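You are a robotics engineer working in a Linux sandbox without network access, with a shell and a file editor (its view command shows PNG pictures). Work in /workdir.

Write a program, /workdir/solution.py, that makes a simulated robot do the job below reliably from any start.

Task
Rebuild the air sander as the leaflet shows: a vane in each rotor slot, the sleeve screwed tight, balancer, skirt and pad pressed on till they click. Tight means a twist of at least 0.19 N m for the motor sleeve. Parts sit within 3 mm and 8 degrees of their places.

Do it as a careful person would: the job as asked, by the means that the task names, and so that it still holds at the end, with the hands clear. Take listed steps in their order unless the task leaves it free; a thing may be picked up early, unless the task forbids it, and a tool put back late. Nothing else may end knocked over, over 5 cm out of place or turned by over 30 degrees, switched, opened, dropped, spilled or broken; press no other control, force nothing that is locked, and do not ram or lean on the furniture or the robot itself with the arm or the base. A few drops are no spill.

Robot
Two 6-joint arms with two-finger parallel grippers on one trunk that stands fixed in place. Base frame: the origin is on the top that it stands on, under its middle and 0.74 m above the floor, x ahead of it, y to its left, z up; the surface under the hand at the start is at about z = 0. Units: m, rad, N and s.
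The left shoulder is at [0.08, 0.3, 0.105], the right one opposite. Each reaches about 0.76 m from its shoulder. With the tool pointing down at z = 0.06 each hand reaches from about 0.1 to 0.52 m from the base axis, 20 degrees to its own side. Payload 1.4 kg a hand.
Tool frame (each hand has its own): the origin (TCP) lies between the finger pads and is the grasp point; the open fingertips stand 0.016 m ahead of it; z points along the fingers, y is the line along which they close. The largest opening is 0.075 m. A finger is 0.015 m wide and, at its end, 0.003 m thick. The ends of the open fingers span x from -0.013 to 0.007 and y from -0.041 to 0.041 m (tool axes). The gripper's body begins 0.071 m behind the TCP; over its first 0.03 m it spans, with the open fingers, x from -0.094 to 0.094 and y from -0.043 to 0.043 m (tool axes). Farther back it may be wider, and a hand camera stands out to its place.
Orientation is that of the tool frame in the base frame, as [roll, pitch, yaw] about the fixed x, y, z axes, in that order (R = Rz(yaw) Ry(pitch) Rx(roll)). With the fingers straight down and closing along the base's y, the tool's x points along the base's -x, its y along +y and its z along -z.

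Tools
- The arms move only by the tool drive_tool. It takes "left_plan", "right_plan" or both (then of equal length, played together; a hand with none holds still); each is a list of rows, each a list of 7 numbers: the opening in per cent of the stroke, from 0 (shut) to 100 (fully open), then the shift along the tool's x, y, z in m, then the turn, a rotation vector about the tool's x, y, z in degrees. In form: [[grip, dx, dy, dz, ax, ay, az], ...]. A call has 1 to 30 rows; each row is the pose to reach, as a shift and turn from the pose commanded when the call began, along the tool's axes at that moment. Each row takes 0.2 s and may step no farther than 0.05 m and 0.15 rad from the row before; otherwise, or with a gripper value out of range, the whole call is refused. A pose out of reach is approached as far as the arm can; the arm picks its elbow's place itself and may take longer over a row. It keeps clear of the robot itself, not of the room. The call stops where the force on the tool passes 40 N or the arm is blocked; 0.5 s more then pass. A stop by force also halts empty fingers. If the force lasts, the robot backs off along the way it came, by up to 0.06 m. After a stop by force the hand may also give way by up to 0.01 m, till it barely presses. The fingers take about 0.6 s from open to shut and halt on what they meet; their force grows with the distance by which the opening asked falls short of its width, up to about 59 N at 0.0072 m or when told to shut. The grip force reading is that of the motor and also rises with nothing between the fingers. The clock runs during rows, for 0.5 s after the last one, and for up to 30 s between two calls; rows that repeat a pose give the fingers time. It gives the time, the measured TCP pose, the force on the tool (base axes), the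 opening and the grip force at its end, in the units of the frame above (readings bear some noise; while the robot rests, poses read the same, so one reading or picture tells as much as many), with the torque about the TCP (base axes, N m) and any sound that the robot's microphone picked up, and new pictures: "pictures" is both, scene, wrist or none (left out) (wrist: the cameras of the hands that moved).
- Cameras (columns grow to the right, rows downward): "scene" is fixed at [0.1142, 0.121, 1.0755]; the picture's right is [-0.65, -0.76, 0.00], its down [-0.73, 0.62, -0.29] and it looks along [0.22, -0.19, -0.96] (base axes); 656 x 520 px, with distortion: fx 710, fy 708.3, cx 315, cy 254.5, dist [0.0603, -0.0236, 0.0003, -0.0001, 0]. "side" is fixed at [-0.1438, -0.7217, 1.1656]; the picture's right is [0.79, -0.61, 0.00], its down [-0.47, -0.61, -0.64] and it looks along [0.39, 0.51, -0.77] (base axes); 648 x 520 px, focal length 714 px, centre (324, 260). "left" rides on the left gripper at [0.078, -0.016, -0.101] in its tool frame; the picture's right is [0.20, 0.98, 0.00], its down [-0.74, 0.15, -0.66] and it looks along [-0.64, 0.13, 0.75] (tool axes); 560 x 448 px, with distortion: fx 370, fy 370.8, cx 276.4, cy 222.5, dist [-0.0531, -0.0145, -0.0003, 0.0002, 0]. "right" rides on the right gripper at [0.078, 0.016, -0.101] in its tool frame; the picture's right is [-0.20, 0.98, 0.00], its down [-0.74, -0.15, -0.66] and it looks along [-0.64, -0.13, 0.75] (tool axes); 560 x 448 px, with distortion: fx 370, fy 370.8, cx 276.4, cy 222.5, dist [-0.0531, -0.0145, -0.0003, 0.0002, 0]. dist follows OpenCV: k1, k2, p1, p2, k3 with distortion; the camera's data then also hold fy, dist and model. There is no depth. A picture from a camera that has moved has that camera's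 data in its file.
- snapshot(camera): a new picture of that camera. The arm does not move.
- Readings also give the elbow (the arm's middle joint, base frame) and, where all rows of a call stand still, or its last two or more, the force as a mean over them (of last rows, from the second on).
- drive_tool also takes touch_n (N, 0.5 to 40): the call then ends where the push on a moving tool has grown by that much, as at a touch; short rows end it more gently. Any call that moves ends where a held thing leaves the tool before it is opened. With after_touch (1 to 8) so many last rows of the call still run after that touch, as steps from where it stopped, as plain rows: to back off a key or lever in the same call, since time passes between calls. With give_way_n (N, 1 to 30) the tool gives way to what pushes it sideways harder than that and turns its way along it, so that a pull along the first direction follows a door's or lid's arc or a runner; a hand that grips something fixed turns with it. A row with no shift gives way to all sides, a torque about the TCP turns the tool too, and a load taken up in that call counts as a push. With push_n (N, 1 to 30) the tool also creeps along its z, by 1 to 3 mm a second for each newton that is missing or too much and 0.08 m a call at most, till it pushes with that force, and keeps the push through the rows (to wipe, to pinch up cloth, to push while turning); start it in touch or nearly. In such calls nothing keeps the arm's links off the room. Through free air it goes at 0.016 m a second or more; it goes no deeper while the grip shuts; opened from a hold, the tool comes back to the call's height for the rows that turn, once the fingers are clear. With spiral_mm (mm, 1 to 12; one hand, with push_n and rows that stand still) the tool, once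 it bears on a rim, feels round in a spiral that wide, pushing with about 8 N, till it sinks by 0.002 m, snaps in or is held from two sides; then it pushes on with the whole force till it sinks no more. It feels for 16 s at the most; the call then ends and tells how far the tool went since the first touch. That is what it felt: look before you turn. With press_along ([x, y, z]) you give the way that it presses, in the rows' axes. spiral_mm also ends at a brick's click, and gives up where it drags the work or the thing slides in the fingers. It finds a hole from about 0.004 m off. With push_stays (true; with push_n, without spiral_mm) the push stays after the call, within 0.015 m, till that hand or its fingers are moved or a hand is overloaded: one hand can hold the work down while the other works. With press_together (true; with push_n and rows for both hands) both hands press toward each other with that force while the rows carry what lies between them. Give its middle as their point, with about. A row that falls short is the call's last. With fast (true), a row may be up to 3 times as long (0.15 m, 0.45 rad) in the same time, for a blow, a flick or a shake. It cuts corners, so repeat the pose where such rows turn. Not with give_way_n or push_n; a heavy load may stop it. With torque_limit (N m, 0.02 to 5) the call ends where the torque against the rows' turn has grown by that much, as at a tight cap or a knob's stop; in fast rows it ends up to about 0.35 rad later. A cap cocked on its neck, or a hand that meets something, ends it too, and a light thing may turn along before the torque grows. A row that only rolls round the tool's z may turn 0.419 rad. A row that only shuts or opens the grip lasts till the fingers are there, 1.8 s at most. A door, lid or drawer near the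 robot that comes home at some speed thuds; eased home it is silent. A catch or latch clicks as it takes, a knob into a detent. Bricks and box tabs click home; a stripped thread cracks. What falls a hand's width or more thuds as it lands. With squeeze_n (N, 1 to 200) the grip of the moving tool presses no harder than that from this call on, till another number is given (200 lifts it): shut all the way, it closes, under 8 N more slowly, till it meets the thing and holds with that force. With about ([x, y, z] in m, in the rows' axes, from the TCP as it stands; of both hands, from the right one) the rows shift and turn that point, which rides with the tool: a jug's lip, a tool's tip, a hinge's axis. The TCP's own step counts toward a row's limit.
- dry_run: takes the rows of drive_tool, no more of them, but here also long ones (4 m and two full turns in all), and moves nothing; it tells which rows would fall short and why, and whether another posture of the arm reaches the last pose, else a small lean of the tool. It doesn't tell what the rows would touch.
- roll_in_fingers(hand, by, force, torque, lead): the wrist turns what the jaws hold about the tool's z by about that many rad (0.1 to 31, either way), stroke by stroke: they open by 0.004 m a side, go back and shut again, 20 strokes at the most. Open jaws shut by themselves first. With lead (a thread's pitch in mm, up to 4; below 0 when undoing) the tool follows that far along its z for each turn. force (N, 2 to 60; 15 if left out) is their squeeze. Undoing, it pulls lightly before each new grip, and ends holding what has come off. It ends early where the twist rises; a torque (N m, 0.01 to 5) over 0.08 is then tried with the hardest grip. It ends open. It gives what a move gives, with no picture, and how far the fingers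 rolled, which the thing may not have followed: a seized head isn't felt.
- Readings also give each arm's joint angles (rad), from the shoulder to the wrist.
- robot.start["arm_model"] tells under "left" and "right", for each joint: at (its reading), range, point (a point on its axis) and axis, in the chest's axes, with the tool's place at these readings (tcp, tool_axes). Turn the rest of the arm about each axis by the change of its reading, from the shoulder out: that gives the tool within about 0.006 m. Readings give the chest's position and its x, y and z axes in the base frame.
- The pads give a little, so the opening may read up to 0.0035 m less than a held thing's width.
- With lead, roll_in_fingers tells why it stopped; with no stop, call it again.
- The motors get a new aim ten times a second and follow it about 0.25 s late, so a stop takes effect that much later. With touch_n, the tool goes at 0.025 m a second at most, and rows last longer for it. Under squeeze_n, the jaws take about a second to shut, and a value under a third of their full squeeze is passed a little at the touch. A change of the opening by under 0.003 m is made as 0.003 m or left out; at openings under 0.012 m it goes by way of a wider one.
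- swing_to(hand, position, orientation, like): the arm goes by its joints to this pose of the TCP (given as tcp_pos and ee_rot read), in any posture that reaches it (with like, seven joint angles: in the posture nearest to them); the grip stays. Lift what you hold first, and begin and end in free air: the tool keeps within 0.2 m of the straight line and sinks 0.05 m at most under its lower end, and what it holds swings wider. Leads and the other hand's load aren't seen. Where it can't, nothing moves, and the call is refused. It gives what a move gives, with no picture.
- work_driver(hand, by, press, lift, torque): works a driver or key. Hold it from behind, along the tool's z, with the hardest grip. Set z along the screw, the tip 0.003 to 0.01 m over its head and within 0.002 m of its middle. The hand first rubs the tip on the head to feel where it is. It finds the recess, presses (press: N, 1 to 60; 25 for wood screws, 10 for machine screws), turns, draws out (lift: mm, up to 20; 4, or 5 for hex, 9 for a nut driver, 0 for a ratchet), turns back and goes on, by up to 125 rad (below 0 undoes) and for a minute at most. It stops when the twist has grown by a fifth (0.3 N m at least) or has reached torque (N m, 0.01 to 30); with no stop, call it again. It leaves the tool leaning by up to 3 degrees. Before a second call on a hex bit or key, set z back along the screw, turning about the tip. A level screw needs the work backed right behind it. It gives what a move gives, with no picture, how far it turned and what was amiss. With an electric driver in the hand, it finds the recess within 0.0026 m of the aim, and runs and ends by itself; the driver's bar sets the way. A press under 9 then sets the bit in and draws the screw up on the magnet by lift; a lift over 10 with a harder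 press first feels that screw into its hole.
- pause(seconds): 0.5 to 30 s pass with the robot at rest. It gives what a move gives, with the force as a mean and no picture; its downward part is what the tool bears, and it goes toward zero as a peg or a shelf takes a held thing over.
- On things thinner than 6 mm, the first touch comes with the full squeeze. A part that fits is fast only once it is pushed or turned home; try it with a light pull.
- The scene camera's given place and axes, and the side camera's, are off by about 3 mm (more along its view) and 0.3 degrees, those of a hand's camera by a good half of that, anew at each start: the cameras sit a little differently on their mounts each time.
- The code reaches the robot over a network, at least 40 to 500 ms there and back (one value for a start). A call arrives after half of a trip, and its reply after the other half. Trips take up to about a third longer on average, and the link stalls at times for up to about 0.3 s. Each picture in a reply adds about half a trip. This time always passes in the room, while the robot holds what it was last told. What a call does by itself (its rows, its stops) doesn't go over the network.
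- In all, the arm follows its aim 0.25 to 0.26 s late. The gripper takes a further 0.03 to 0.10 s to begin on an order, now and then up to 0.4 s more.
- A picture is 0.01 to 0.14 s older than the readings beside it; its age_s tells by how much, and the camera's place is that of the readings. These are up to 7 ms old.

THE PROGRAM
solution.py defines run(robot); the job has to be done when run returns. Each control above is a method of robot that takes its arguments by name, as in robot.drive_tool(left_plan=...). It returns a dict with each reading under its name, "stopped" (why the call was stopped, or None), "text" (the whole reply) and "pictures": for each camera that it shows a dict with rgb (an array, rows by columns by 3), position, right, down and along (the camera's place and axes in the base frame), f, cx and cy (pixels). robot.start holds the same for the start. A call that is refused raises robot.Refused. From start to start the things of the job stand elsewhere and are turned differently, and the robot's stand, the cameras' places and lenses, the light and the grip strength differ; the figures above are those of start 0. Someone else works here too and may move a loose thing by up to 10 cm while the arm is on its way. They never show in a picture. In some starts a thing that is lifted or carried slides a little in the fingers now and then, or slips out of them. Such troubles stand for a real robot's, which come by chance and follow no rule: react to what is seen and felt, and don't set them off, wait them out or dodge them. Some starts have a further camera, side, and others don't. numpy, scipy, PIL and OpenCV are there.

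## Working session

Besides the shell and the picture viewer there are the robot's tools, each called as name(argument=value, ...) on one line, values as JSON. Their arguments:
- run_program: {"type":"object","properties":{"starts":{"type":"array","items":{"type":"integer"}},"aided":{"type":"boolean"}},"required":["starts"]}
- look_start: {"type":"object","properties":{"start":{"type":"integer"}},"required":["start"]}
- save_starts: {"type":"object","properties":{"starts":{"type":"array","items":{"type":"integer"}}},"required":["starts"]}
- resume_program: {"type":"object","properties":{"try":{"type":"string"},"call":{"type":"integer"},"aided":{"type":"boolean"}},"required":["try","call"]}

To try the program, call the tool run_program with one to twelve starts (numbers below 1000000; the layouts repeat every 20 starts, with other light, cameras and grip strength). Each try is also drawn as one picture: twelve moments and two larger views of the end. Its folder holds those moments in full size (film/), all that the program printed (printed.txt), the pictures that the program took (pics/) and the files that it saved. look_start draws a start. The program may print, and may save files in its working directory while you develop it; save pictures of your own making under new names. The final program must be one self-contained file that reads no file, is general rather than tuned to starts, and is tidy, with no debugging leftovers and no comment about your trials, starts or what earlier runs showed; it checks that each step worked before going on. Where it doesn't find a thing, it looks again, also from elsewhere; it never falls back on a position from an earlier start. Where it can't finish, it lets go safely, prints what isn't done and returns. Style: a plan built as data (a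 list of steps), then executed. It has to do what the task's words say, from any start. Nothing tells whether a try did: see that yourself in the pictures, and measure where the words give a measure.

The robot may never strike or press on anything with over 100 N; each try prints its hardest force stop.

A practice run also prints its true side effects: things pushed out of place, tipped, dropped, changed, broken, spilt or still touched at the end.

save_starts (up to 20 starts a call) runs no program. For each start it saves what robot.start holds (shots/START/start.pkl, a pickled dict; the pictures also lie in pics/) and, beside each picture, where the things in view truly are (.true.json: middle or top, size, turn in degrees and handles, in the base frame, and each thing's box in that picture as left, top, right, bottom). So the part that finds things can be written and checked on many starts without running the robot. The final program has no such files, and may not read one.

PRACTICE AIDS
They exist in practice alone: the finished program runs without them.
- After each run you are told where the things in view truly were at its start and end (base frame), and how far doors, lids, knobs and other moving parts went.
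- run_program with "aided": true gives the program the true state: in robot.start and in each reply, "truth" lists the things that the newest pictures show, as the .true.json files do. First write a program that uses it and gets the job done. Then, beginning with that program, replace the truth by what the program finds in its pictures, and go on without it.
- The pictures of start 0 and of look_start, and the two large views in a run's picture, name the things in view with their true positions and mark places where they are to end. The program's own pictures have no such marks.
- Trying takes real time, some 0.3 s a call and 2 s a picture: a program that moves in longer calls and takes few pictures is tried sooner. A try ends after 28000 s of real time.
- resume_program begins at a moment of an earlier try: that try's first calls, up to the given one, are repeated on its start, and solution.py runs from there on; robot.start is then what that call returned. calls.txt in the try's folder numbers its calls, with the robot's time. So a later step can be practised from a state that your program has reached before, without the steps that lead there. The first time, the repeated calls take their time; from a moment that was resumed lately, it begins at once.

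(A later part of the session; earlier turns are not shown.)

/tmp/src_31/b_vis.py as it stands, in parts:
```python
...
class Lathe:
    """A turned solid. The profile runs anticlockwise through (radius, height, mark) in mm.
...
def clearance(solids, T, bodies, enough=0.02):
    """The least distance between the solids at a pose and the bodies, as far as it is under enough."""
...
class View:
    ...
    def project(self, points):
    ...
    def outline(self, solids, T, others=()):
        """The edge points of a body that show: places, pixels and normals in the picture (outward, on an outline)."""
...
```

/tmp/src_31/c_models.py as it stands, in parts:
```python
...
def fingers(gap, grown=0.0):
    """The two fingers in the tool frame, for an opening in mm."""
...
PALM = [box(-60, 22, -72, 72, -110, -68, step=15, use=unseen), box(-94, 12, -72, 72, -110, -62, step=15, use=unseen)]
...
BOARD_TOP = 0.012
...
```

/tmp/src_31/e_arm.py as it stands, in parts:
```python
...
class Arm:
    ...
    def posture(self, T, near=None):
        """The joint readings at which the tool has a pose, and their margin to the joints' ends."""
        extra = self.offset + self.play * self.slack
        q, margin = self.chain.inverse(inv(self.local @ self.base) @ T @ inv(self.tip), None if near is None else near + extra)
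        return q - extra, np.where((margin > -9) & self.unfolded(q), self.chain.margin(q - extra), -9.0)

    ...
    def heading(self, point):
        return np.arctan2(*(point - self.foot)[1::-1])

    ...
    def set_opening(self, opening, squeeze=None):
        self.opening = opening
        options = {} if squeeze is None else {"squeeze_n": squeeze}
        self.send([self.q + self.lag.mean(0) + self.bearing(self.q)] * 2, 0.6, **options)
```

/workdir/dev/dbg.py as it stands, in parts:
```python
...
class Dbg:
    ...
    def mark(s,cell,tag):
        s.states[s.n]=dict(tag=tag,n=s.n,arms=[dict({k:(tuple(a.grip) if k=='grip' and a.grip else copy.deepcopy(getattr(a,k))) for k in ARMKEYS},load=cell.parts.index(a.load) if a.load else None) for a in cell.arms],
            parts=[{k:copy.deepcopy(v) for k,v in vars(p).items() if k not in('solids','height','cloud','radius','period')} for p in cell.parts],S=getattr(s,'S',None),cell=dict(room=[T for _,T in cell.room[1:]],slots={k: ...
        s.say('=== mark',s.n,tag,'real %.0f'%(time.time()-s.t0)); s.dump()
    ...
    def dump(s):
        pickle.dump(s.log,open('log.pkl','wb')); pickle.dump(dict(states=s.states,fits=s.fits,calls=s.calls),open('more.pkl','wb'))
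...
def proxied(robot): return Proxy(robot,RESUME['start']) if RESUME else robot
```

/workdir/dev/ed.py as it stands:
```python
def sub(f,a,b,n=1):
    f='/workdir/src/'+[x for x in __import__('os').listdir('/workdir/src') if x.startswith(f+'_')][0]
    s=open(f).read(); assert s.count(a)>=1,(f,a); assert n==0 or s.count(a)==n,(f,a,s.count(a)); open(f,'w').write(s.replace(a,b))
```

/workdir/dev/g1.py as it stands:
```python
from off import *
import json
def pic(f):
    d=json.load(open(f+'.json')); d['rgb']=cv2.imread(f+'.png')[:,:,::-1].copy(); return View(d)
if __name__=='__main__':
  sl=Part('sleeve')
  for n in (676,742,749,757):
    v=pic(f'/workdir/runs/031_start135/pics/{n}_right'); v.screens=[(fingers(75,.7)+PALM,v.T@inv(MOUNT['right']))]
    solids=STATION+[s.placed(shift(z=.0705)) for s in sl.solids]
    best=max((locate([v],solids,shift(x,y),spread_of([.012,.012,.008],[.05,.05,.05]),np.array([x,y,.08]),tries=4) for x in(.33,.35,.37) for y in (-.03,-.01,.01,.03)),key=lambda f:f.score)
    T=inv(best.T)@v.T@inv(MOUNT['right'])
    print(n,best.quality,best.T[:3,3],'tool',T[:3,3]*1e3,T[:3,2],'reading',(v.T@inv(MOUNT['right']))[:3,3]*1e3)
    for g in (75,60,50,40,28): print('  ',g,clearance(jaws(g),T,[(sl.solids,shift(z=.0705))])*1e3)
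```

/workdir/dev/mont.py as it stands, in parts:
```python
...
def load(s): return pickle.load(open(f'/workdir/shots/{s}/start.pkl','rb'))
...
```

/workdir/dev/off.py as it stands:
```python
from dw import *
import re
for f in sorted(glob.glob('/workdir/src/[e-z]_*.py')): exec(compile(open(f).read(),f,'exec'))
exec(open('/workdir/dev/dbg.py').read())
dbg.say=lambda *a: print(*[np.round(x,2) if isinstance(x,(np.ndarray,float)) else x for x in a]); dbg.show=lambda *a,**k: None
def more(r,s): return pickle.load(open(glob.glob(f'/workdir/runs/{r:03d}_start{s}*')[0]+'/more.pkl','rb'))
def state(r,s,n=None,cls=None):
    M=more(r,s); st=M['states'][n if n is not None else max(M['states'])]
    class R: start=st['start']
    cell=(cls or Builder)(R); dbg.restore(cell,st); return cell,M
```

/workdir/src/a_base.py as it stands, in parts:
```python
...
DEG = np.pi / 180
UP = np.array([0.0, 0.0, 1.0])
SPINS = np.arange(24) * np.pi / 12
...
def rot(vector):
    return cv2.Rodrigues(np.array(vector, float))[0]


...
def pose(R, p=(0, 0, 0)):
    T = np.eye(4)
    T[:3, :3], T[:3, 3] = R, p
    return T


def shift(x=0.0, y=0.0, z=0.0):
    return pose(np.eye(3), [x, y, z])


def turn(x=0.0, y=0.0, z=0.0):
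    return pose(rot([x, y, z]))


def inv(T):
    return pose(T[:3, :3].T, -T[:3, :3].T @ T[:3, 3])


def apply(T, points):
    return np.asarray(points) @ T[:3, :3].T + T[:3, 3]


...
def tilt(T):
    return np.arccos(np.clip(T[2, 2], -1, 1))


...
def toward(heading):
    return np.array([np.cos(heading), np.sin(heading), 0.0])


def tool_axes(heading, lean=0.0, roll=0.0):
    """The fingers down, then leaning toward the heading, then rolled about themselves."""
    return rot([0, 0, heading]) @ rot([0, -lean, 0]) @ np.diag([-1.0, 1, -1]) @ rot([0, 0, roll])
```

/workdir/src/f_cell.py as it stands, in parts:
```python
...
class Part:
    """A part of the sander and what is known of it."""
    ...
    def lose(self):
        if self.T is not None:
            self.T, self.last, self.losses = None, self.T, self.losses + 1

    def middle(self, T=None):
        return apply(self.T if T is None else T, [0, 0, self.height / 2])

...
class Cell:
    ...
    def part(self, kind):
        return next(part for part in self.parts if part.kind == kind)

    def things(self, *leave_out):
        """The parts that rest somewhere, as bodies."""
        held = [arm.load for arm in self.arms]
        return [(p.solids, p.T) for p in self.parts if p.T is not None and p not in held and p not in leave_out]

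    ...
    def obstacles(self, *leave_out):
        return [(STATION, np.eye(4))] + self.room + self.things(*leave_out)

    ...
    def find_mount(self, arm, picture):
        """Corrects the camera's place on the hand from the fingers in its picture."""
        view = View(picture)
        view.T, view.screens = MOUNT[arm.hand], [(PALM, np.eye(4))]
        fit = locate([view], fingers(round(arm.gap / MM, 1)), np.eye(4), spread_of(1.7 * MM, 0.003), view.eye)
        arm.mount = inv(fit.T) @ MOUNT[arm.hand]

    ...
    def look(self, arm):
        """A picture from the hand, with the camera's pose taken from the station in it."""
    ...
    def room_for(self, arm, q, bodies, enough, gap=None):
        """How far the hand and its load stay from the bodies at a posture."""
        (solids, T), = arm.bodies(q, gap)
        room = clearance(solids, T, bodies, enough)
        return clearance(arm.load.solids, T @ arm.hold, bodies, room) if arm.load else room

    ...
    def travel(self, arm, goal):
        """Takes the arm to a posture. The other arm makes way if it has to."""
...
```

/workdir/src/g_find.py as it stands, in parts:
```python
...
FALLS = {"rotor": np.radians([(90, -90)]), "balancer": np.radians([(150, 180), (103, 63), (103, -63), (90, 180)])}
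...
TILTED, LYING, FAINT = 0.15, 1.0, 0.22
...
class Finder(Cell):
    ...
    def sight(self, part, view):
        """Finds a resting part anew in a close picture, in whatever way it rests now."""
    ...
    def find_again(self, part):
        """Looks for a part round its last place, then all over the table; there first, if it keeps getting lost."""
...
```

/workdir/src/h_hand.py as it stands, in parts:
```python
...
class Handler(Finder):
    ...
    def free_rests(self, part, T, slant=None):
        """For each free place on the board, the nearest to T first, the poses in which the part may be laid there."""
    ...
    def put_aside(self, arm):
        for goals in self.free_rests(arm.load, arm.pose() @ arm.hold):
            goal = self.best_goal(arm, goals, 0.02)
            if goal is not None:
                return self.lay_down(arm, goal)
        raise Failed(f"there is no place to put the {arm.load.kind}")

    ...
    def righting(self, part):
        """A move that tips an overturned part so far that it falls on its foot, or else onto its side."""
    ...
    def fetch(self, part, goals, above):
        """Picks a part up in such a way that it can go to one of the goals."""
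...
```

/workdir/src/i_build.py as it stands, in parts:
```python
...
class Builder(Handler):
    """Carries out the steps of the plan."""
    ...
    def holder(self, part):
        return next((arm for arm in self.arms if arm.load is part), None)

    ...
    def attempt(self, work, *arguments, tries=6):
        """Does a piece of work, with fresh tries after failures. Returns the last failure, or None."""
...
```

View /workdir/v/a.png

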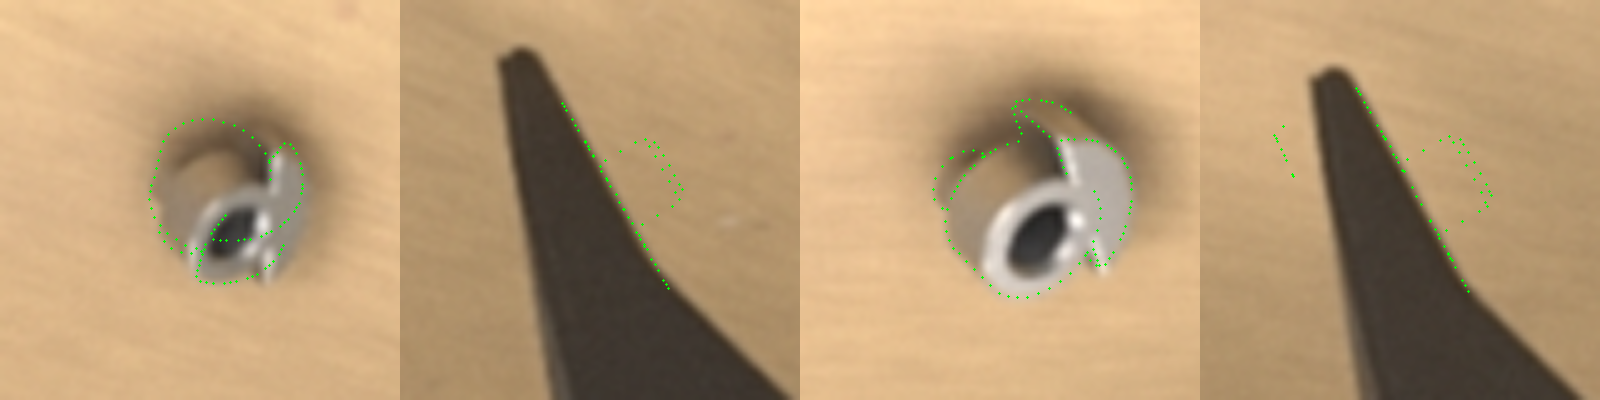

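```bash
cd /workdir/dev; export OMP_NUM_THREADS=1 OPENBLAS_NUM_THREADS=1; python3 - <<'E'
from ed import sub
sub('c','Lathe([(5, 0, "-"), (10, 0), (10, 10.6, "c")','Lathe([(5, 0, "c"), (10, 0, "c"), (10, 10.6, "c")')
E
cat > g4.py <<'E'
from g1 import *
import time
cell,M=state(30,116,701)
for p in cell.parts:
    if p.kind in('pad','skirt','balancer'): p.T=None; p.seated=False
for a in cell.arms: a.load=None
arm=cell.arms[1]; arm.gap=.075; d=json.load(open('/workdir/runs/031_start127/pics/813_right.json')); d['rgb']=pic('/workdir/runs/031_start127/pics/813_right').rgb; cell.find_mount(arm,d)
b=cell.part('balancer'); Ts=pickle.load(open('/tmp/g2.pkl','rb')); ims=[]
of=Part.find; F=[]
def find(s,*a,**k):
    f=of(s,*a,**k); F.append(f); return f
Part.find=find
for n,T in zip((764,809,813,859),Ts):
    v=pic(f'/workdir/runs/031_start127/pics/{n}_right'); v.T=T; v.screens=[(fingers(75 if n in(764,813) else 28,.7)+PALM,T@inv(arm.mount))]
    b.T=None; b.last=shift(.03,-.29,.05); b.losses=1; t=time.time(); F.clear()
    try: cell.sight(b,v)
    except Lost as e: print(e); continue
    print(n,'tilt',tilt(b.T)/DEG,'down',-b.T[2,:3],b.middle()*1e3,time.time()-t)
    for f in sorted(F,key=lambda f:-f.score*min(f.count/60,1))[:8]: print('     %.2f %d tilt %.0f'%(f.score,f.count,tilt(f.T)/DEG),-f.T[2,:3],f.T[:2,2],b.middle(f.T)*1e3)
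    u=v.project(b.middle()).astype(int); im=cv2.resize(v.rgb[u[1]-40:u[1]+40,u[0]-40:u[0]+40],(400,400),interpolation=cv2.INTER_CUBIC)
    for w in v.outline(b.solids,b.T)[1]: cv2.circle(im,tuple(((w-u+40.5)*5).astype(int)),1,(0,255,0),-1)
    ims.append(im[:,:,::-1])
cv2.imwrite('/workdir/v/a.png',np.hstack(ims))
E
python3 g4.py
```

```text
    fit balancer q=0.48 n=136 at [ 202.05 -299.42   16.46] up [-35.6   15.06] yaw -20.1 d [  165.84    -6.8    -50.93  -536.58 -2347.07  -163.06]
sight balancer 0.45 380 473
764 tilt 137.58077408963635 down [-0.67  0.03  0.74] [ 195.84 -296.8     9.07] 17.9075870513916
     0.45 136 tilt 138 [-0.67  0.03  0.74] [-0.62  0.26] [ 195.84 -296.8     9.07]
     0.44 137 tilt 152 [-0.46 -0.06  0.89] [ 0.13 -0.44] [  34.02 -303.11   21.25]
     0.43 144 tilt 93 [0.33 0.94 0.06] [ 0.4  -0.91] [  29.86 -303.5    22.15]
     0.42 126 tilt 38 [ 0.44  0.43 -0.79] [ 0.61 -0.07] [ 202.64 -301.16   14.12]
     0.42 136 tilt 134 [-0.7   0.15  0.69] [-0.61  0.38] [ 195.54 -297.55    9.28]
     0.40 143 tilt 95 [ 0.38 -0.92  0.1 ] [ 0.36 -0.93] [  38.11 -300.05   21.27]
     0.39 143 tilt 142 [-0.6  -0.12  0.79] [-0.61  0.07] [ 195.79 -296.91    9.63]
     0.39 121 tilt 92 [ 0.5  -0.87  0.04] [ 0.36 -0.93] [  35.91 -301.11   21.99]
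    fit balancer q=0.47 n=143 at [  31.79 -293.5    30.63] up [  9.76 -27.73] yaw 102.8 d [    3.49    -8.34   -37.95  2327.28 -1455.15   592.27]
sight balancer 0.45 21 177
809 tilt 149.12881664690318 down [-0.51 -0.06  0.86] [  33.49 -298.34   22.05] 7.05687141418457
     0.45 143 tilt 149 [-0.51 -0.06  0.86] [ 0.17 -0.48] [  33.49 -298.34   22.05]
     0.42 140 tilt 144 [-0.54  0.22  0.81] [ 0.18 -0.56] [  36.69 -296.45   19.25]
     0.40 148 tilt 161 [-0.33  0.    0.94] [-0.27  0.18] [ 216.83 -279.9     9.01]
     0.36 139 tilt 150 [-0.49  0.13  0.86] [-0.42  0.28] [ 216.15 -281.67    8.79]
     0.35 142 tilt 157 [-0.38 -0.11  0.92] [ 0.03 -0.39] [ 205.89 -252.43    8.27]
     0.34 142 tilt 151 [-0.45  0.17  0.88] [ 0.   -0.48] [ 233.28 -243.6    12.15]
     0.32 146 tilt 149 [-0.43 -0.29  0.86] [ 0.14 -0.5 ] [  33.12 -298.86   22.29]
     0.32 109 tilt 158 [-0.38 -0.01  0.93] [-0.21 -0.32] [ 232.17 -246.43   11.56]
    fit balancer q=0.53 n=137 at [  33.43 -298.35   29.61] up [  8.86 -26.03] yaw 105.8 d [    4.98   -12.89   -39.17  2305.96 -1560.3    567.53]
sight balancer 0.51 77 233
813 tilt 151.31917228843838 down [-0.48 -0.03  0.88] [  34.98 -302.89   20.83] 9.336297035217285
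     0.51 137 tilt 151 [-0.48 -0.03  0.88] [ 0.15 -0.45] [  34.98 -302.89   20.83]
     0.41 124 tilt 150 [-0.45 -0.2   0.87] [ 0.2  -0.45] [  35.48 -302.89   20.87]
     0.40 132 tilt 151 [-0.44  0.18  0.88] [ 0.15 -0.45] [  34.78 -303.01   20.93]
     0.39 140 tilt 136 [-0.67  0.19  0.72] [-0.36  0.59] [ 201.05 -303.97    9.42]
     0.38 148 tilt 147 [-0.54 -0.    0.84] [-0.26  0.47] [ 202.71 -302.48    9.93]
     0.38 123 tilt 148 [-0.46  0.25  0.85] [0.11 0.52] [  30.96 -294.52   21.51]
     0.38 104 tilt 147 [-0.53 -0.12  0.84] [-0.51  0.2 ] [ 193.39 -306.23    8.94]
     0.37 134 tilt 142 [-0.6  -0.1   0.79] [-0.42  0.44] [ 200.27 -300.27   10.93]
    fit balancer q=0.58 n=97 at [ 194.3  -305.9     8.27] up [21.47 19.49] yaw -162.9 d [  168.04   -12.49   -43.1   -629.11  -419.03 -2751.1 ]
sight balancer 0.53 85 193
859 tilt 30.39971948620769 down [-0.46 -0.21 -0.86] [ 198.04 -302.49   16.9 ] 7.602426767349243
     0.53 97 tilt 30 [-0.46 -0.21 -0.86] [0.37 0.34] [ 198.04 -302.49   16.9 ]
     0.50 82 tilt 30 [-0.44  0.25 -0.86] [0.4  0.31] [ 197.73 -302.86   16.76]
     0.45 89 tilt 147 [-0.54  0.    0.84] [-0.27  0.47] [ 213.2  -296.68   10.22]
     0.43 64 tilt 12 [-0.11 -0.17 -0.98] [0.19 0.04] [ 207.34 -297.51   14.61]
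     0.43 63 tilt 0 [-0. -0. -1.] [0. 0.] [ 214.8  -295.57   11.02]
     0.42 79 tilt 113 [0.36 0.85 0.39] [0.91 0.12] [ 209.16 -305.76    9.9 ]
     0.42 106 tilt 26 [ 0.41  0.16 -0.9 ] [0.4  0.19] [ 201.51 -303.34   13.85]
     0.41 71 tilt 108 [0.45 0.84 0.31] [0.82 0.48] [ 210.13 -302.64   10.26]
```

View /workdir/v/a.png

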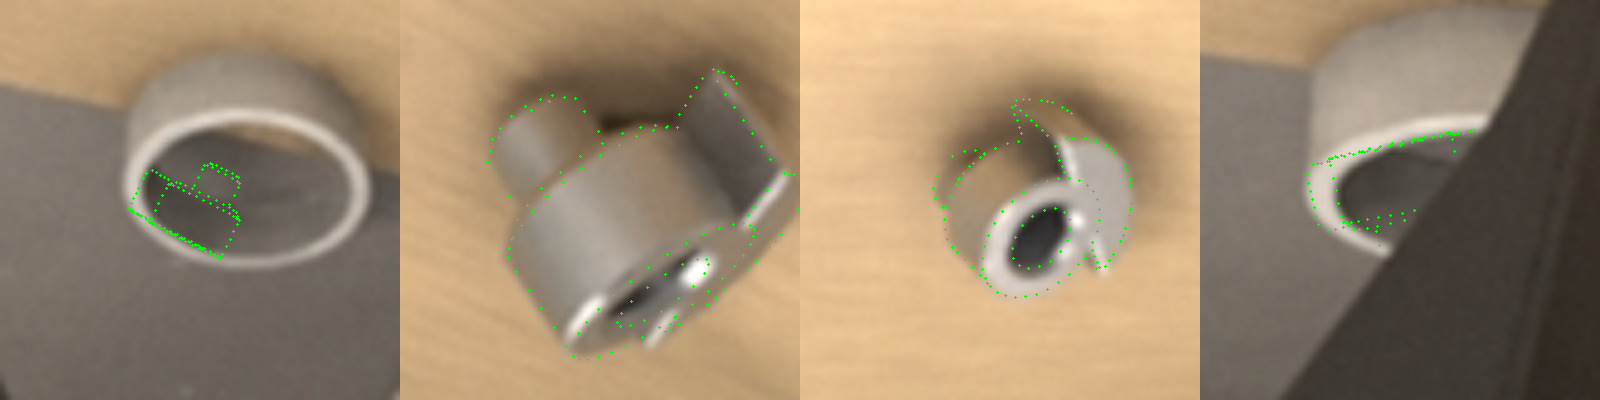

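```bash
cd /workdir/dev; export OMP_NUM_THREADS=1 OPENBLAS_NUM_THREADS=1; python3 - <<'E'
from ed import sub
sub('h','itertools.islice(self.free_rests(part, part.T, slant), 0, 24, 4)','itertools.islice(self.free_rests(part, part.T, slant), 0, 80, 5)')
E
cat > g5.py <<'E'
from g1 import *
import time
cell,M=state(30,116,701); b=cell.part('balancer'); b.seated=False
for p in cell.parts:
    if p.kind in('pad','skirt'): p.T=None; p.seated=False
rng=np.random.default_rng(0); n=0
for k in range(80):
    tip,side=FALLS['balancer'][k%4]; R=rot([0,0,rng.uniform(0,6.3)])@rot(np.cross(UP,toward(side))*tip)
    T=pose(R,[rng.uniform(-.13,.14),rng.uniform(-.35,-.12),0]); T[2,3]=BOARD_TOP-apply(T,b.cloud)[:,2].min(); b.T=T; t=time.time(); out=[]
    try:
        while tilt(b.T)>LYING:
            m=cell.righting(b); b.T=shift(z=-.002)@m.goal
    except Lost as e: print(k%4,T[:2,3]*1e3,b.T[:2,3]*1e3,np.degrees(np.arctan2(b.T[1,2],b.T[0,2])),round(time.time()-t,1))
print(cell.arms[1].foot,cell.room[1][1][:3,3])
E
python3 g5.py; cat y2.py
```

```text
1 [  55.1  -200.39] [  55.1  -200.39] 57.04566944772236 2.6
0 [ 110.16 -135.17] [ 110.16 -135.17] -4.631211724501869 1.5
2 [ 124.37 -266.02] [ 124.37 -266.02] 9.017775188462116 2.3
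0 [ 127.74 -235.02] [ 127.74 -235.02] -21.039960137077195 1.4
0 [  68.31 -186.44] [  68.31 -186.44] -30.32441025349793 3.0
3 [ 134.92 -129.84] [ 134.92 -129.84] 131.74247279302486 3.2
1 [  -0.4  -296.55] [  -0.4  -296.55] -0.15313814850472304 3.9
3 [  99.04 -316.54] [  99.04 -316.54] 34.38490564960268 3.1
0 [ 115.69 -340.09] [ 115.69 -340.09] -33.26464226811009 1.6
1 [ -17.85 -159.15] [ -17.85 -159.15] -0.03313491016298393 4.7
2 [ 115.77 -220.88] [ 115.77 -220.88] 79.78170251906229 3.2
0 [  32.6  -128.64] [  32.6  -128.64] 28.524192137606878 3.0
1 [ 117.14 -320.7 ] [ 117.14 -320.7 ] -20.531944689449766 2.5
3 [   1.99 -122.6 ] [   1.99 -122.6 ] 111.707798434471 8.2
[-0.29 -0.39  0.06] [ 0.18 -0.    0.  ]


def run(robot):
    b=Builder(proxied(robot)); R=np.random.default_rng(int(robot.start['left_tcp_pos'][0]*1e4))
    def truth():
        dbg.say('TRUTH',[(np.round((np.array(t['centre'])-O)*1e3,1).tolist(),t['tilt'],t['yaw']) for t in dbg.truth.get('vane',[])])
    try:
        b.attempt(b.set_up,tries=2)
        c=[t for t in robot.start['truth'] if t['name']=='sander work board'][0]['centre']; O=np.array([c[0]-.005,c[1]+.005,0])
        vanes=[p for p in b.parts if p.kind=='vane']
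        for k,vane in zip(range(3),(vanes[3],vanes[1],vanes[2])):
            dbg.mark(b,'DROP %d'%k)
            def drop():
                b.fetch(vane,[vane.T],.02); arm=b.holder(vane)
                if k: arm.slide(shift(-.035*k+R.uniform(-.01,.01),R.uniform(-.02,.02),.02*k)@arm.pose())
                arm.set_opening(.03); vane.T=arm.pose()@arm.hold; arm.load=None; vane.lose(); b.back_away(arm); b.look(arm); truth()
            if b.attempt(drop,tries=2): continue
            def again():
                if vane.T is None: b.find_vane(vane)
                truth(); dbg.say('VANE',vane.middle()*1e3,tilt(vane.T)/DEG)
                if b.holder(vane) or tilt(vane.T)>LYING: b.stand_up(vane); b.look(b.arms[0]); truth()
                b.fetch(vane,[vane.T],.02); truth()
                arm=b.holder(vane); b.lay_down(arm,pose(rot([0,0,yaw(arm.pose()@arm.hold)]),[-.02*k-.03,.31,.012]) if 1 else 0)
            print(k,b.attempt(again,tries=3))
    except Exception:
        import traceback; dbg.say('CRASH',traceback.format_exc()); print("CRASH")
    finally: dbg.dump(); print('real %.0f'%(time.time()-dbg.t0))
```

```bash
cd /workdir/dev; export OMP_NUM_THREADS=1 OPENBLAS_NUM_THREADS=1; python3 - <<'E'
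from ed import sub
sub('h','''        """A move that tips an overturned part so far that it falls on its foot, or else onto its side."""
        for slant in (0.0, 0.3, 0.6, np.pi / 2):
            if 0.35 < tilt(part.T) - slant < 1.5:
                for options in itertools.islice(self.free_rests(part, part.T, slant), 0, 80, 5):
''','''        """A move that tips an overturned part onto its foot, or onto its side, or at least takes it to a handier place."""
        handy = pose(part.T[:3, :3], [-0.05, np.copysign(0.26, part.T[1, 3]), 0])
        for slant in (0.0, 0.3, 0.6, np.pi / 2, tilt(part.T)):
            if 0 <= tilt(part.T) - slant < 1.5:
                for options in itertools.islice(self.free_rests(part, handy, slant), 0, 30, 5):
''')
sub('h','range(-42, 43, 6)','range(-48, 49, 6)')
E
sed -i 's/        while tilt(b.T)>LYING:/        while tilt(b.T)>LYING:\n            out.append(0)\n            if len(out)>4: print("loop"); raise Lost(b,"")/' g5.py; python3 g5.py
cat > y3.py <<'E'


def run(robot):
    b=Builder(proxied(robot)); R=np.random.default_rng(int(robot.start['left_tcp_pos'][0]*1e4))
    def truth():
        dbg.say('TRUTH',[(np.round((np.array(t['centre'])-O)*1e3,1).tolist(),t['tilt'],t['yaw']) for t in dbg.truth.get('balancer',[])])
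    try:
        b.attempt(b.set_up,tries=2)
        c=[t for t in robot.start['truth'] if t['name']=='sander work board'][0]['centre']; O=np.array([c[0]-.005,c[1]+.005,0])
        part=b.part('balancer'); goals=[shift(0,0,.127)@turn(z=a) for a in SPINS[::3]]
        def again():
            if b.holder(part): b.put_aside(b.holder(part))
            if part.T is None: b.find_again(part)
            truth(); dbg.say('PART',part.middle()*1e3,tilt(part.T)/DEG)
            b.fetch(part,goals,.02); truth()
        b.attempt(again,tries=3)
        for k in range(3):
            dbg.mark(b,'DROP %d'%k)
            def drop():
                arm=b.holder(part)
                for _ in range(200):
                    place=np.array([R.uniform(-.08,.06),R.uniform(-.3,-.17),R.uniform(.06,.09)])
                    T=pose(tool_axes(arm.heading(place),R.uniform(.85,1.1),R.uniform(-.6,.6)),place); q,m=arm.posture(T)
                    if m>.05 and b.room_for(arm,q,b.obstacles(),.02)>=.02 and clearance(part.solids,shift(*place[:2],.012),b.things(),.03)>=.03: break
                b.travel(arm,q)
                arm.set_opening(.04); part.T=arm.pose()@arm.hold; arm.load=None; arm.weight=0.; part.lose(); b.look(arm); truth()
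            if not b.holder(part) or b.attempt(drop,tries=1): break
            print(k,b.attempt(again,tries=4))
    except Exception:
        import traceback; dbg.say('CRASH',traceback.format_exc()); print("CRASH")
    finally: dbg.dump(); print('real %.0f'%(time.time()-dbg.t0))
E
./mk y3.py
```

```text
3 [ 134.92 -129.84] [ 134.92 -129.84] 131.74247279302486 3.1
[-0.29 -0.39  0.06] [ 0.18 -0.    0.  ]
```

run_program(starts=[140,141,143,147,150,154,155,158], aided=true)

```text
start 140: the program ran to its end; ended at 327 s after 140 calls; force stops 0; side effects: sander balancer is still touched; picture: runs/032_start140/film.png
truly, at the start (base frame, m): rear end plate middle [0.256, -0.159, 0.021], turned -102.0 degrees; rotor middle [0.5, -0.097, 0.04], turned 109.0 degrees; motor cylinder middle [0.331, 0.326, 0.023], turned -84.0 degrees; vane middle [0.465, 0.28, 0.022], turned -90.0 degrees; vane middle [0.465, 0.242, 0.022], turned -90.0 degrees; vane middle [0.465, 0.204, 0.022], turned -90.0 degrees; vane middle [0.465, 0.166, 0.022], turned -90.0 degrees; vane middle [0.465, 0.128, 0.022], turned -90.0 degrees; front end plate middle [0.235, -0.007, 0.018], turned -140.0 degrees; motor sleeve middle [0.481, 0.01, 0.039], turned -32.0 degrees; balancer middle [0.368, -0.244, 0.022], turned 132.0 degrees; dust skirt middle [0.376, -0.388, 0.019], turned 117.0 degrees; sanding pad middle [0.484, -0.369, 0.023], turned 1.0 degrees; clamped sander body middle [0.36, -0.027, 0.046], turned -90.0 degrees; sander work board middle [0.365, -0.02, 0.012], turned -90.0 degrees; leaflet middle [0.646, 0.005, 0.133], turned -91.0 degrees
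truly, at the end (base frame, m): rear end plate middle [0.256, -0.159, 0.021], turned -102.0 degrees; rotor middle [0.5, -0.097, 0.04], turned 109.0 degrees; motor cylinder middle [0.331, 0.326, 0.023], turned -84.0 degrees; vane middle [0.465, 0.28, 0.022], turned -90.0 degrees; vane middle [0.465, 0.242, 0.022], turned -90.0 degrees; vane middle [0.465, 0.204, 0.022], turned -90.0 degrees; vane middle [0.465, 0.166, 0.022], turned -90.0 degrees; vane middle [0.465, 0.128, 0.022], turned -90.0 degrees; front end plate middle [0.235, -0.007, 0.018], turned -139.0 degrees; motor sleeve middle [0.481, 0.01, 0.039], turned -32.0 degrees; balancer middle [0.352, -0.204, 0.042], turned 125.0 degrees; dust skirt middle [0.376, -0.388, 0.019], turned 117.0 degrees; sanding pad middle [0.484, -0.369, 0.023], turned 1.0 degrees; clamped sander body middle [0.36, -0.027, 0.046], turned -90.0 degrees; sander work board middle [0.365, -0.02, 0.012], turned -90.0 degrees; leaflet middle [0.646, 0.005, 0.133], turned -91.0 degrees
0 None
1 None
2 None
real 1124

start 141: the program ran to its end; ended at 328 s after 143 calls; force stops 0; side effects: sander balancer is still touched; picture: runs/032_start141/film.png
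truly, at the start (base frame, m): rear end plate middle [0.225, 0.096, 0.021], turned -57.0 degrees; rotor middle [0.335, 0.165, 0.04], turned -39.0 degrees; motor cylinder middle [0.381, 0.374, 0.023], turned -139.0 degrees; vane middle [0.465, 0.33, 0.022], turned -90.0 degrees; vane middle [0.465, 0.292, 0.022], turned -90.0 degrees; vane middle [0.465, 0.254, 0.022], turned -90.0 degrees; vane middle [0.465, 0.216, 0.022], turned -90.0 degrees; vane middle [0.465, 0.178, 0.022], turned -90.0 degrees; front end plate middle [0.238, 0.019, 0.018], turned 4.0 degrees; motor sleeve middle [0.488, -0.05, 0.039], turned -179.0 degrees; balancer middle [0.314, -0.279, 0.022], turned 177.0 degrees; dust skirt middle [0.379, -0.307, 0.021], turned 94.0 degrees; sanding pad middle [0.454, -0.298, 0.023], turned -19.0 degrees; sander work board middle [0.365, 0.03, 0.012], turned -90.0 degrees; clamped sander body middle [0.36, 0.023, 0.046], turned -90.0 degrees; leaflet middle [0.643, 0.022, 0.133], turned -88.0 degrees
truly, at the end (base frame, m): rear end plate middle [0.225, 0.096, 0.021], turned -57.0 degrees; rotor middle [0.335, 0.165, 0.04], turned -39.0 degrees; motor cylinder middle [0.381, 0.374, 0.023], turned -140.0 degrees; vane middle [0.465, 0.33, 0.022], turned -90.0 degrees; vane middle [0.465, 0.292, 0.022], turned -90.0 degrees; vane middle [0.465, 0.254, 0.022], turned -90.0 degrees; vane middle [0.465, 0.216, 0.022], turned -90.0 degrees; vane middle [0.465, 0.178, 0.022], turned -90.0 degrees; front end plate middle [0.238, 0.019, 0.018], turned 4.0 degrees; motor sleeve middle [0.488, -0.05, 0.039], turned -179.0 degrees; balancer middle [0.43, -0.111, 0.038], turned -167.0 degrees; dust skirt middle [0.379, -0.307, 0.021], turned 94.0 degrees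; sanding pad middle [0.454, -0.298, 0.023], turned -19.0 degrees; clamped sander body middle [0.36, 0.023, 0.046], turned -90.0 degrees; sander work board middle [0.365, 0.03, 0.012], turned -90.0 degrees; leaflet middle [0.643, 0.022, 0.133], turned -88.0 degrees
0 None
1 None
2 None
real 999

start 143: the program ran to its end; ended at 353 s after 143 calls; force stops 0; side effects: sander balancer is still touched; picture: runs/032_start143/film.png
truly, at the start (base frame, m): rear end plate middle [0.239, 0.19, 0.021], turned 38.0 degrees; rotor middle [0.415, 0.003, 0.04], turned -168.0 degrees; motor cylinder middle [0.359, 0.262, 0.023], turned 65.0 degrees; vane middle [0.415, 0.28, 0.022], turned -90.0 degrees; vane middle [0.415, 0.242, 0.022], turned -90.0 degrees; vane middle [0.415, 0.204, 0.022], turned -90.0 degrees; vane middle [0.415, 0.166, 0.022], turned -90.0 degrees; vane middle [0.415, 0.128, 0.022], turned -90.0 degrees; front end plate middle [0.179, -0.073, 0.018], turned 127.0 degrees; motor sleeve middle [0.422, -0.179, 0.039], turned 146.0 degrees; balancer middle [0.344, -0.436, 0.01], turned -112.0 degrees; dust skirt middle [0.473, -0.285, 0.021], turned 136.0 degrees; sanding pad middle [0.375, -0.28, 0.023], turned 36.0 degrees; clamped sander body middle [0.31, -0.027, 0.046], turned -90.0 degrees; sander work board middle [0.315, -0.02, 0.012], turned -90.0 degrees; leaflet middle [0.587, -0.02, 0.133], turned -90.0 degrees
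truly, at the end (base frame, m): rear end plate middle [0.239, 0.19, 0.021], turned 38.0 degrees; rotor middle [0.415, 0.003, 0.04], turned -168.0 degrees; motor cylinder middle [0.359, 0.262, 0.023], turned 65.0 degrees; vane middle [0.415, 0.28, 0.022], turned -90.0 degrees; vane middle [0.415, 0.242, 0.022], turned -90.0 degrees; vane middle [0.415, 0.204, 0.022], turned -90.0 degrees; vane middle [0.415, 0.166, 0.022], turned -90.0 degrees; vane middle [0.415, 0.128, 0.022], turned -90.0 degrees; front end plate middle [0.179, -0.073, 0.018], turned 127.0 degrees; motor sleeve middle [0.422, -0.179, 0.039], turned 146.0 degrees; balancer middle [0.334, -0.191, 0.042], turned -72.0 degrees; dust skirt middle [0.473, -0.285, 0.021], turned 136.0 degrees; sanding pad middle [0.375, -0.28, 0.023], turned 36.0 degrees; clamped sander body middle [0.31, -0.027, 0.046], turned -90.0 degrees; sander work board middle [0.315, -0.02, 0.012], turned -90.0 degrees; leaflet middle [0.587, -0.02, 0.133], turned -90.0 degrees
0 None
1 None
2 None
real 1146

start 147: the program ran to its end; ended at 335 s after 148 calls; force stops 0; side effects: sander balancer is still touched; picture: runs/032_start147/film.png
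truly, at the start (base frame, m): rear end plate middle [0.217, 0.181, 0.021], turned 147.0 degrees; rotor middle [0.478, 0.184, 0.04], turned 116.0 degrees; motor cylinder middle [0.387, 0.415, 0.023], turned -81.0 degrees; vane middle [0.465, 0.342, 0.022], turned -90.0 degrees; vane middle [0.465, 0.304, 0.022], turned -90.0 degrees; vane middle [0.465, 0.266, 0.022], turned -90.0 degrees; vane middle [0.465, 0.228, 0.022], turned -90.0 degrees; front end plate middle [0.306, -0.251, 0.018], turned -127.0 degrees; motor sleeve middle [0.453, -0.079, 0.039], turned -26.0 degrees; balancer middle [0.384, -0.211, 0.022], turned 144.0 degrees; dust skirt middle [0.523, -0.21, 0.021], turned 18.0 degrees; sanding pad middle [0.351, -0.328, 0.011], turned -5.0 degrees; clamped sander body middle [0.36, 0.073, 0.046], turned -90.0 degrees; sander work board middle [0.365, 0.08, 0.012], turned -90.0 degrees; leaflet middle [0.643, 0.083, 0.133], turned -89.0 degrees
truly, at the end (base frame, m): rear end plate middle [0.217, 0.181, 0.021], turned 147.0 degrees; rotor middle [0.478, 0.184, 0.04], turned 116.0 degrees; motor cylinder middle [0.387, 0.415, 0.023], turned -81.0 degrees; front end plate middle [0.306, -0.251, 0.018], turned -127.0 degrees; motor sleeve middle [0.472, -0.03, 0.039], turned -31.0 degrees; balancer middle [0.376, -0.095, 0.041], turned 92.0 degrees; dust skirt middle [0.523, -0.21, 0.021], turned 18.0 degrees; sanding pad middle [0.351, -0.328, 0.011], turned -5.0 degrees; clamped sander body middle [0.36, 0.073, 0.046], turned -90.0 degrees; sander work board middle [0.365, 0.08, 0.012], turned -90.0 degrees; leaflet middle [0.643, 0.083, 0.133], turned -89.0 degrees
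0 None
1 None
2 None
real 1101

start 150: the program ran to its end; ended at 309 s after 149 calls; force stops 0; side effects: sander balancer is still touched; picture: runs/032_start150/film.png
truly, at the start (base frame, m): rear end plate middle [0.22, 0.145, 0.021], turned -95.0 degrees; rotor middle [0.339, 0.135, 0.04], turned 81.0 degrees; motor cylinder middle [0.333, 0.306, 0.023], turned -54.0 degrees; vane middle [0.465, 0.33, 0.022], turned -90.0 degrees; vane middle [0.465, 0.292, 0.022], turned -90.0 degrees; vane middle [0.465, 0.254, 0.022], turned -90.0 degrees; vane middle [0.465, 0.178, 0.022], turned -90.0 degrees; front end plate middle [0.239, -0.025, 0.018], turned 13.0 degrees; motor sleeve middle [0.494, -0.076, 0.039], turned 104.0 degrees; balancer middle [0.318, -0.344, 0.01], turned 132.0 degrees; dust skirt middle [0.401, -0.249, 0.021], turned -57.0 degrees; sanding pad middle [0.492, -0.294, 0.023], turned 25.0 degrees; sander work board middle [0.365, 0.03, 0.012], turned -90.0 degrees; clamped sander body middle [0.36, 0.023, 0.046], turned -90.0 degrees; leaflet middle [0.643, 0.039, 0.133], turned -91.0 degrees
truly, at the end (base frame, m): rear end plate middle [0.22, 0.145, 0.021], turned -95.0 degrees; rotor middle [0.339, 0.135, 0.04], turned 81.0 degrees; motor cylinder middle [0.333, 0.306, 0.023], turned -54.0 degrees; vane middle [0.465, 0.33, 0.022], turned -90.0 degrees; vane middle [0.465, 0.292, 0.022], turned -90.0 degrees; vane middle [0.465, 0.254, 0.022], turned -90.0 degrees; vane middle [0.465, 0.216, 0.022], turned -90.0 degrees; vane middle [0.465, 0.178, 0.022], turned -90.0 degrees; front end plate middle [0.239, -0.025, 0.018], turned 13.0 degrees; motor sleeve middle [0.494, -0.076, 0.039], turned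 104.0 degrees; balancer middle [0.399, -0.135, 0.039], turned 175.0 degrees; dust skirt middle [0.401, -0.249, 0.021], turned -57.0 degrees; sanding pad middle [0.492, -0.294, 0.023], turned 25.0 degrees; clamped sander body middle [0.36, 0.023, 0.046], turned -90.0 degrees; sander work board middle [0.365, 0.03, 0.012], turned -90.0 degrees; leaflet middle [0.643, 0.039, 0.133], turned -91.0 degrees
0 None
1 None
2 None
real 1067

start 154: the program ran to its end; ended at 315 s after 134 calls; force stops 0; side effects: sander balancer is still touched; picture: runs/032_start154/film.png
truly, at the start (base frame, m): rear end plate middle [0.211, -0.013, 0.021], turned 90.0 degrees; rotor middle [0.46, 0.14, 0.04], turned 5.0 degrees; motor cylinder middle [0.307, 0.282, 0.023], turned -173.0 degrees; vane middle [0.415, 0.28, 0.022], turned -90.0 degrees; vane middle [0.415, 0.242, 0.022], turned -90.0 degrees; vane middle [0.415, 0.204, 0.022], turned -90.0 degrees; vane middle [0.415, 0.166, 0.022], turned -90.0 degrees; vane middle [0.415, 0.128, 0.022], turned -90.0 degrees; motor sleeve middle [0.427, -0.015, 0.039], turned 0.0 degrees; balancer middle [0.46, -0.334, 0.022], turned -135.0 degrees; dust skirt middle [0.324, -0.274, 0.021], turned -78.0 degrees; sanding pad middle [0.283, -0.362, 0.023], turned -170.0 degrees; clamped sander body middle [0.31, -0.027, 0.046], turned -90.0 degrees; sander work board middle [0.315, -0.02, 0.012], turned -90.0 degrees; leaflet middle [0.587, -0.02, 0.133], turned -90.0 degrees
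truly, at the end (base frame, m): rear end plate middle [0.211, -0.013, 0.021], turned 90.0 degrees; rotor middle [0.46, 0.14, 0.04], turned 5.0 degrees; motor cylinder middle [0.307, 0.282, 0.023], turned -173.0 degrees; vane middle [0.415, 0.28, 0.022], turned -90.0 degrees; front end plate middle [0.232, -0.215, 0.018], turned 6.0 degrees; motor sleeve middle [0.427, -0.015, 0.039], turned 0.0 degrees; balancer middle [0.398, -0.205, 0.042], turned -115.0 degrees; dust skirt middle [0.324, -0.274, 0.021], turned -78.0 degrees; sanding pad middle [0.283, -0.362, 0.023], turned -170.0 degrees; clamped sander body middle [0.31, -0.027, 0.046], turned -90.0 degrees; sander work board middle [0.315, -0.02, 0.012], turned -90.0 degrees; leaflet middle [0.587, -0.02, 0.133], turned -90.0 degrees
0 None
1 None
2 None
real 1143

start 155: the program ran to its end; ended at 340 s after 133 calls; force stops 0; side effects: sander balancer is still touched; picture: runs/032_start155/film.png
truly, at the start (base frame, m): rear end plate middle [0.208, -0.087, 0.021], turned 90.0 degrees; rotor middle [0.328, 0.187, 0.04], turned 90.0 degrees; motor cylinder middle [0.419, 0.253, 0.023], turned -58.0 degrees; vane middle [0.465, 0.28, 0.022], turned -90.0 degrees; vane middle [0.465, 0.242, 0.022], turned -90.0 degrees; vane middle [0.465, 0.204, 0.022], turned -90.0 degrees; vane middle [0.465, 0.166, 0.022], turned -90.0 degrees; vane middle [0.465, 0.128, 0.022], turned -90.0 degrees; front end plate middle [0.229, -0.257, 0.018], turned 30.0 degrees; motor sleeve middle [0.473, -0.149, 0.039], turned 81.0 degrees; balancer middle [0.373, -0.349, 0.022], turned -123.0 degrees; dust skirt middle [0.518, -0.301, 0.021], turned 136.0 degrees; sanding pad middle [0.429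, -0.42, 0.011], turned -40.0 degrees; clamped sander body middle [0.36, -0.027, 0.046], turned -90.0 degrees; sander work board middle [0.365, -0.02, 0.012], turned -90.0 degrees; leaflet middle [0.643, -0.016, 0.133], turned -89.0 degrees
truly, at the end (base frame, m): rear end plate middle [0.208, -0.087, 0.021], turned 90.0 degrees; rotor middle [0.328, 0.187, 0.04], turned 90.0 degrees; motor cylinder middle [0.419, 0.253, 0.023], turned -58.0 degrees; vane middle [0.465, 0.28, 0.022], turned -90.0 degrees; vane middle [0.465, 0.242, 0.022], turned -90.0 degrees; vane middle [0.465, 0.204, 0.022], turned -90.0 degrees; vane middle [0.465, 0.166, 0.022], turned -90.0 degrees; vane middle [0.465, 0.128, 0.022], turned -90.0 degrees; front end plate middle [0.229, -0.257, 0.018], turned 30.0 degrees; motor sleeve middle [0.473, -0.149, 0.039], turned 81.0 degrees; balancer middle [0.42, -0.305, 0.04], turned -84.0 degrees; dust skirt middle [0.518, -0.301, 0.021], turned 136.0 degrees; sanding pad middle [0.429, -0.42, 0.011], turned -40.0 degrees; clamped sander body middle [0.36, -0.027, 0.046], turned -90.0 degrees; sander work board middle [0.365, -0.02, 0.012], turned -90.0 degrees; leaflet middle [0.643, -0.016, 0.133], turned -89.0 degrees
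0 None
1 None
2 None
real 1056

start 158: the program ran to its end; ended at 287 s after 140 calls; force stops 0; side effects: sander balancer is still touched; picture: runs/032_start158/film.png
truly, at the start (base frame, m): rear end plate middle [0.229, 0.271, 0.021], turned 77.0 degrees; rotor middle [0.322, 0.256, 0.026], turned -180.0 degrees; motor cylinder middle [0.358, 0.398, 0.02], turned -11.0 degrees; vane middle [0.415, 0.33, 0.022], turned -90.0 degrees; vane middle [0.415, 0.292, 0.022], turned -90.0 degrees; vane middle [0.415, 0.254, 0.022], turned -90.0 degrees; vane middle [0.415, 0.216, 0.022], turned -90.0 degrees; vane middle [0.415, 0.178, 0.022], turned -90.0 degrees; front end plate middle [0.205, 0.064, 0.018], turned 175.0 degrees; motor sleeve middle [0.273, -0.119, 0.039], turned 21.0 degrees; balancer middle [0.391, -0.381, 0.01], turned 160.0 degrees; dust skirt middle [0.385, -0.22, 0.021], turned -90.0 degrees; sanding pad middle [0.32, -0.34, 0.019], turned 106.0 degrees; sander work board middle [0.315, 0.03, 0.012], turned -90.0 degrees; clamped sander body middle [0.31, 0.023, 0.046], turned -90.0 degrees; leaflet middle [0.589, 0.044, 0.133], turned -89.0 degrees
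truly, at the end (base frame, m): rear end plate middle [0.229, 0.271, 0.021], turned 77.0 degrees; rotor middle [0.322, 0.256, 0.026], turned -180.0 degrees; motor cylinder middle [0.358, 0.398, 0.02], turned -11.0 degrees; vane middle [0.415, 0.33, 0.022], turned -90.0 degrees; vane middle [0.415, 0.292, 0.022], turned -90.0 degrees; front end plate middle [0.205, 0.064, 0.018], turned 175.0 degrees; motor sleeve middle [0.273, -0.119, 0.039], turned 21.0 degrees; balancer middle [0.398, -0.133, 0.043], turned -162.0 degrees; dust skirt middle [0.385, -0.22, 0.021], turned -90.0 degrees; sanding pad middle [0.32, -0.34, 0.019], turned 106.0 degrees; clamped sander body middle [0.31, 0.023, 0.046], turned -90.0 degrees; sander work board middle [0.315, 0.03, 0.012], turned -90.0 degrees; leaflet middle [0.589, 0.044, 0.133], turned -89.0 degrees
0 None
1 None
2 None
real 946
```

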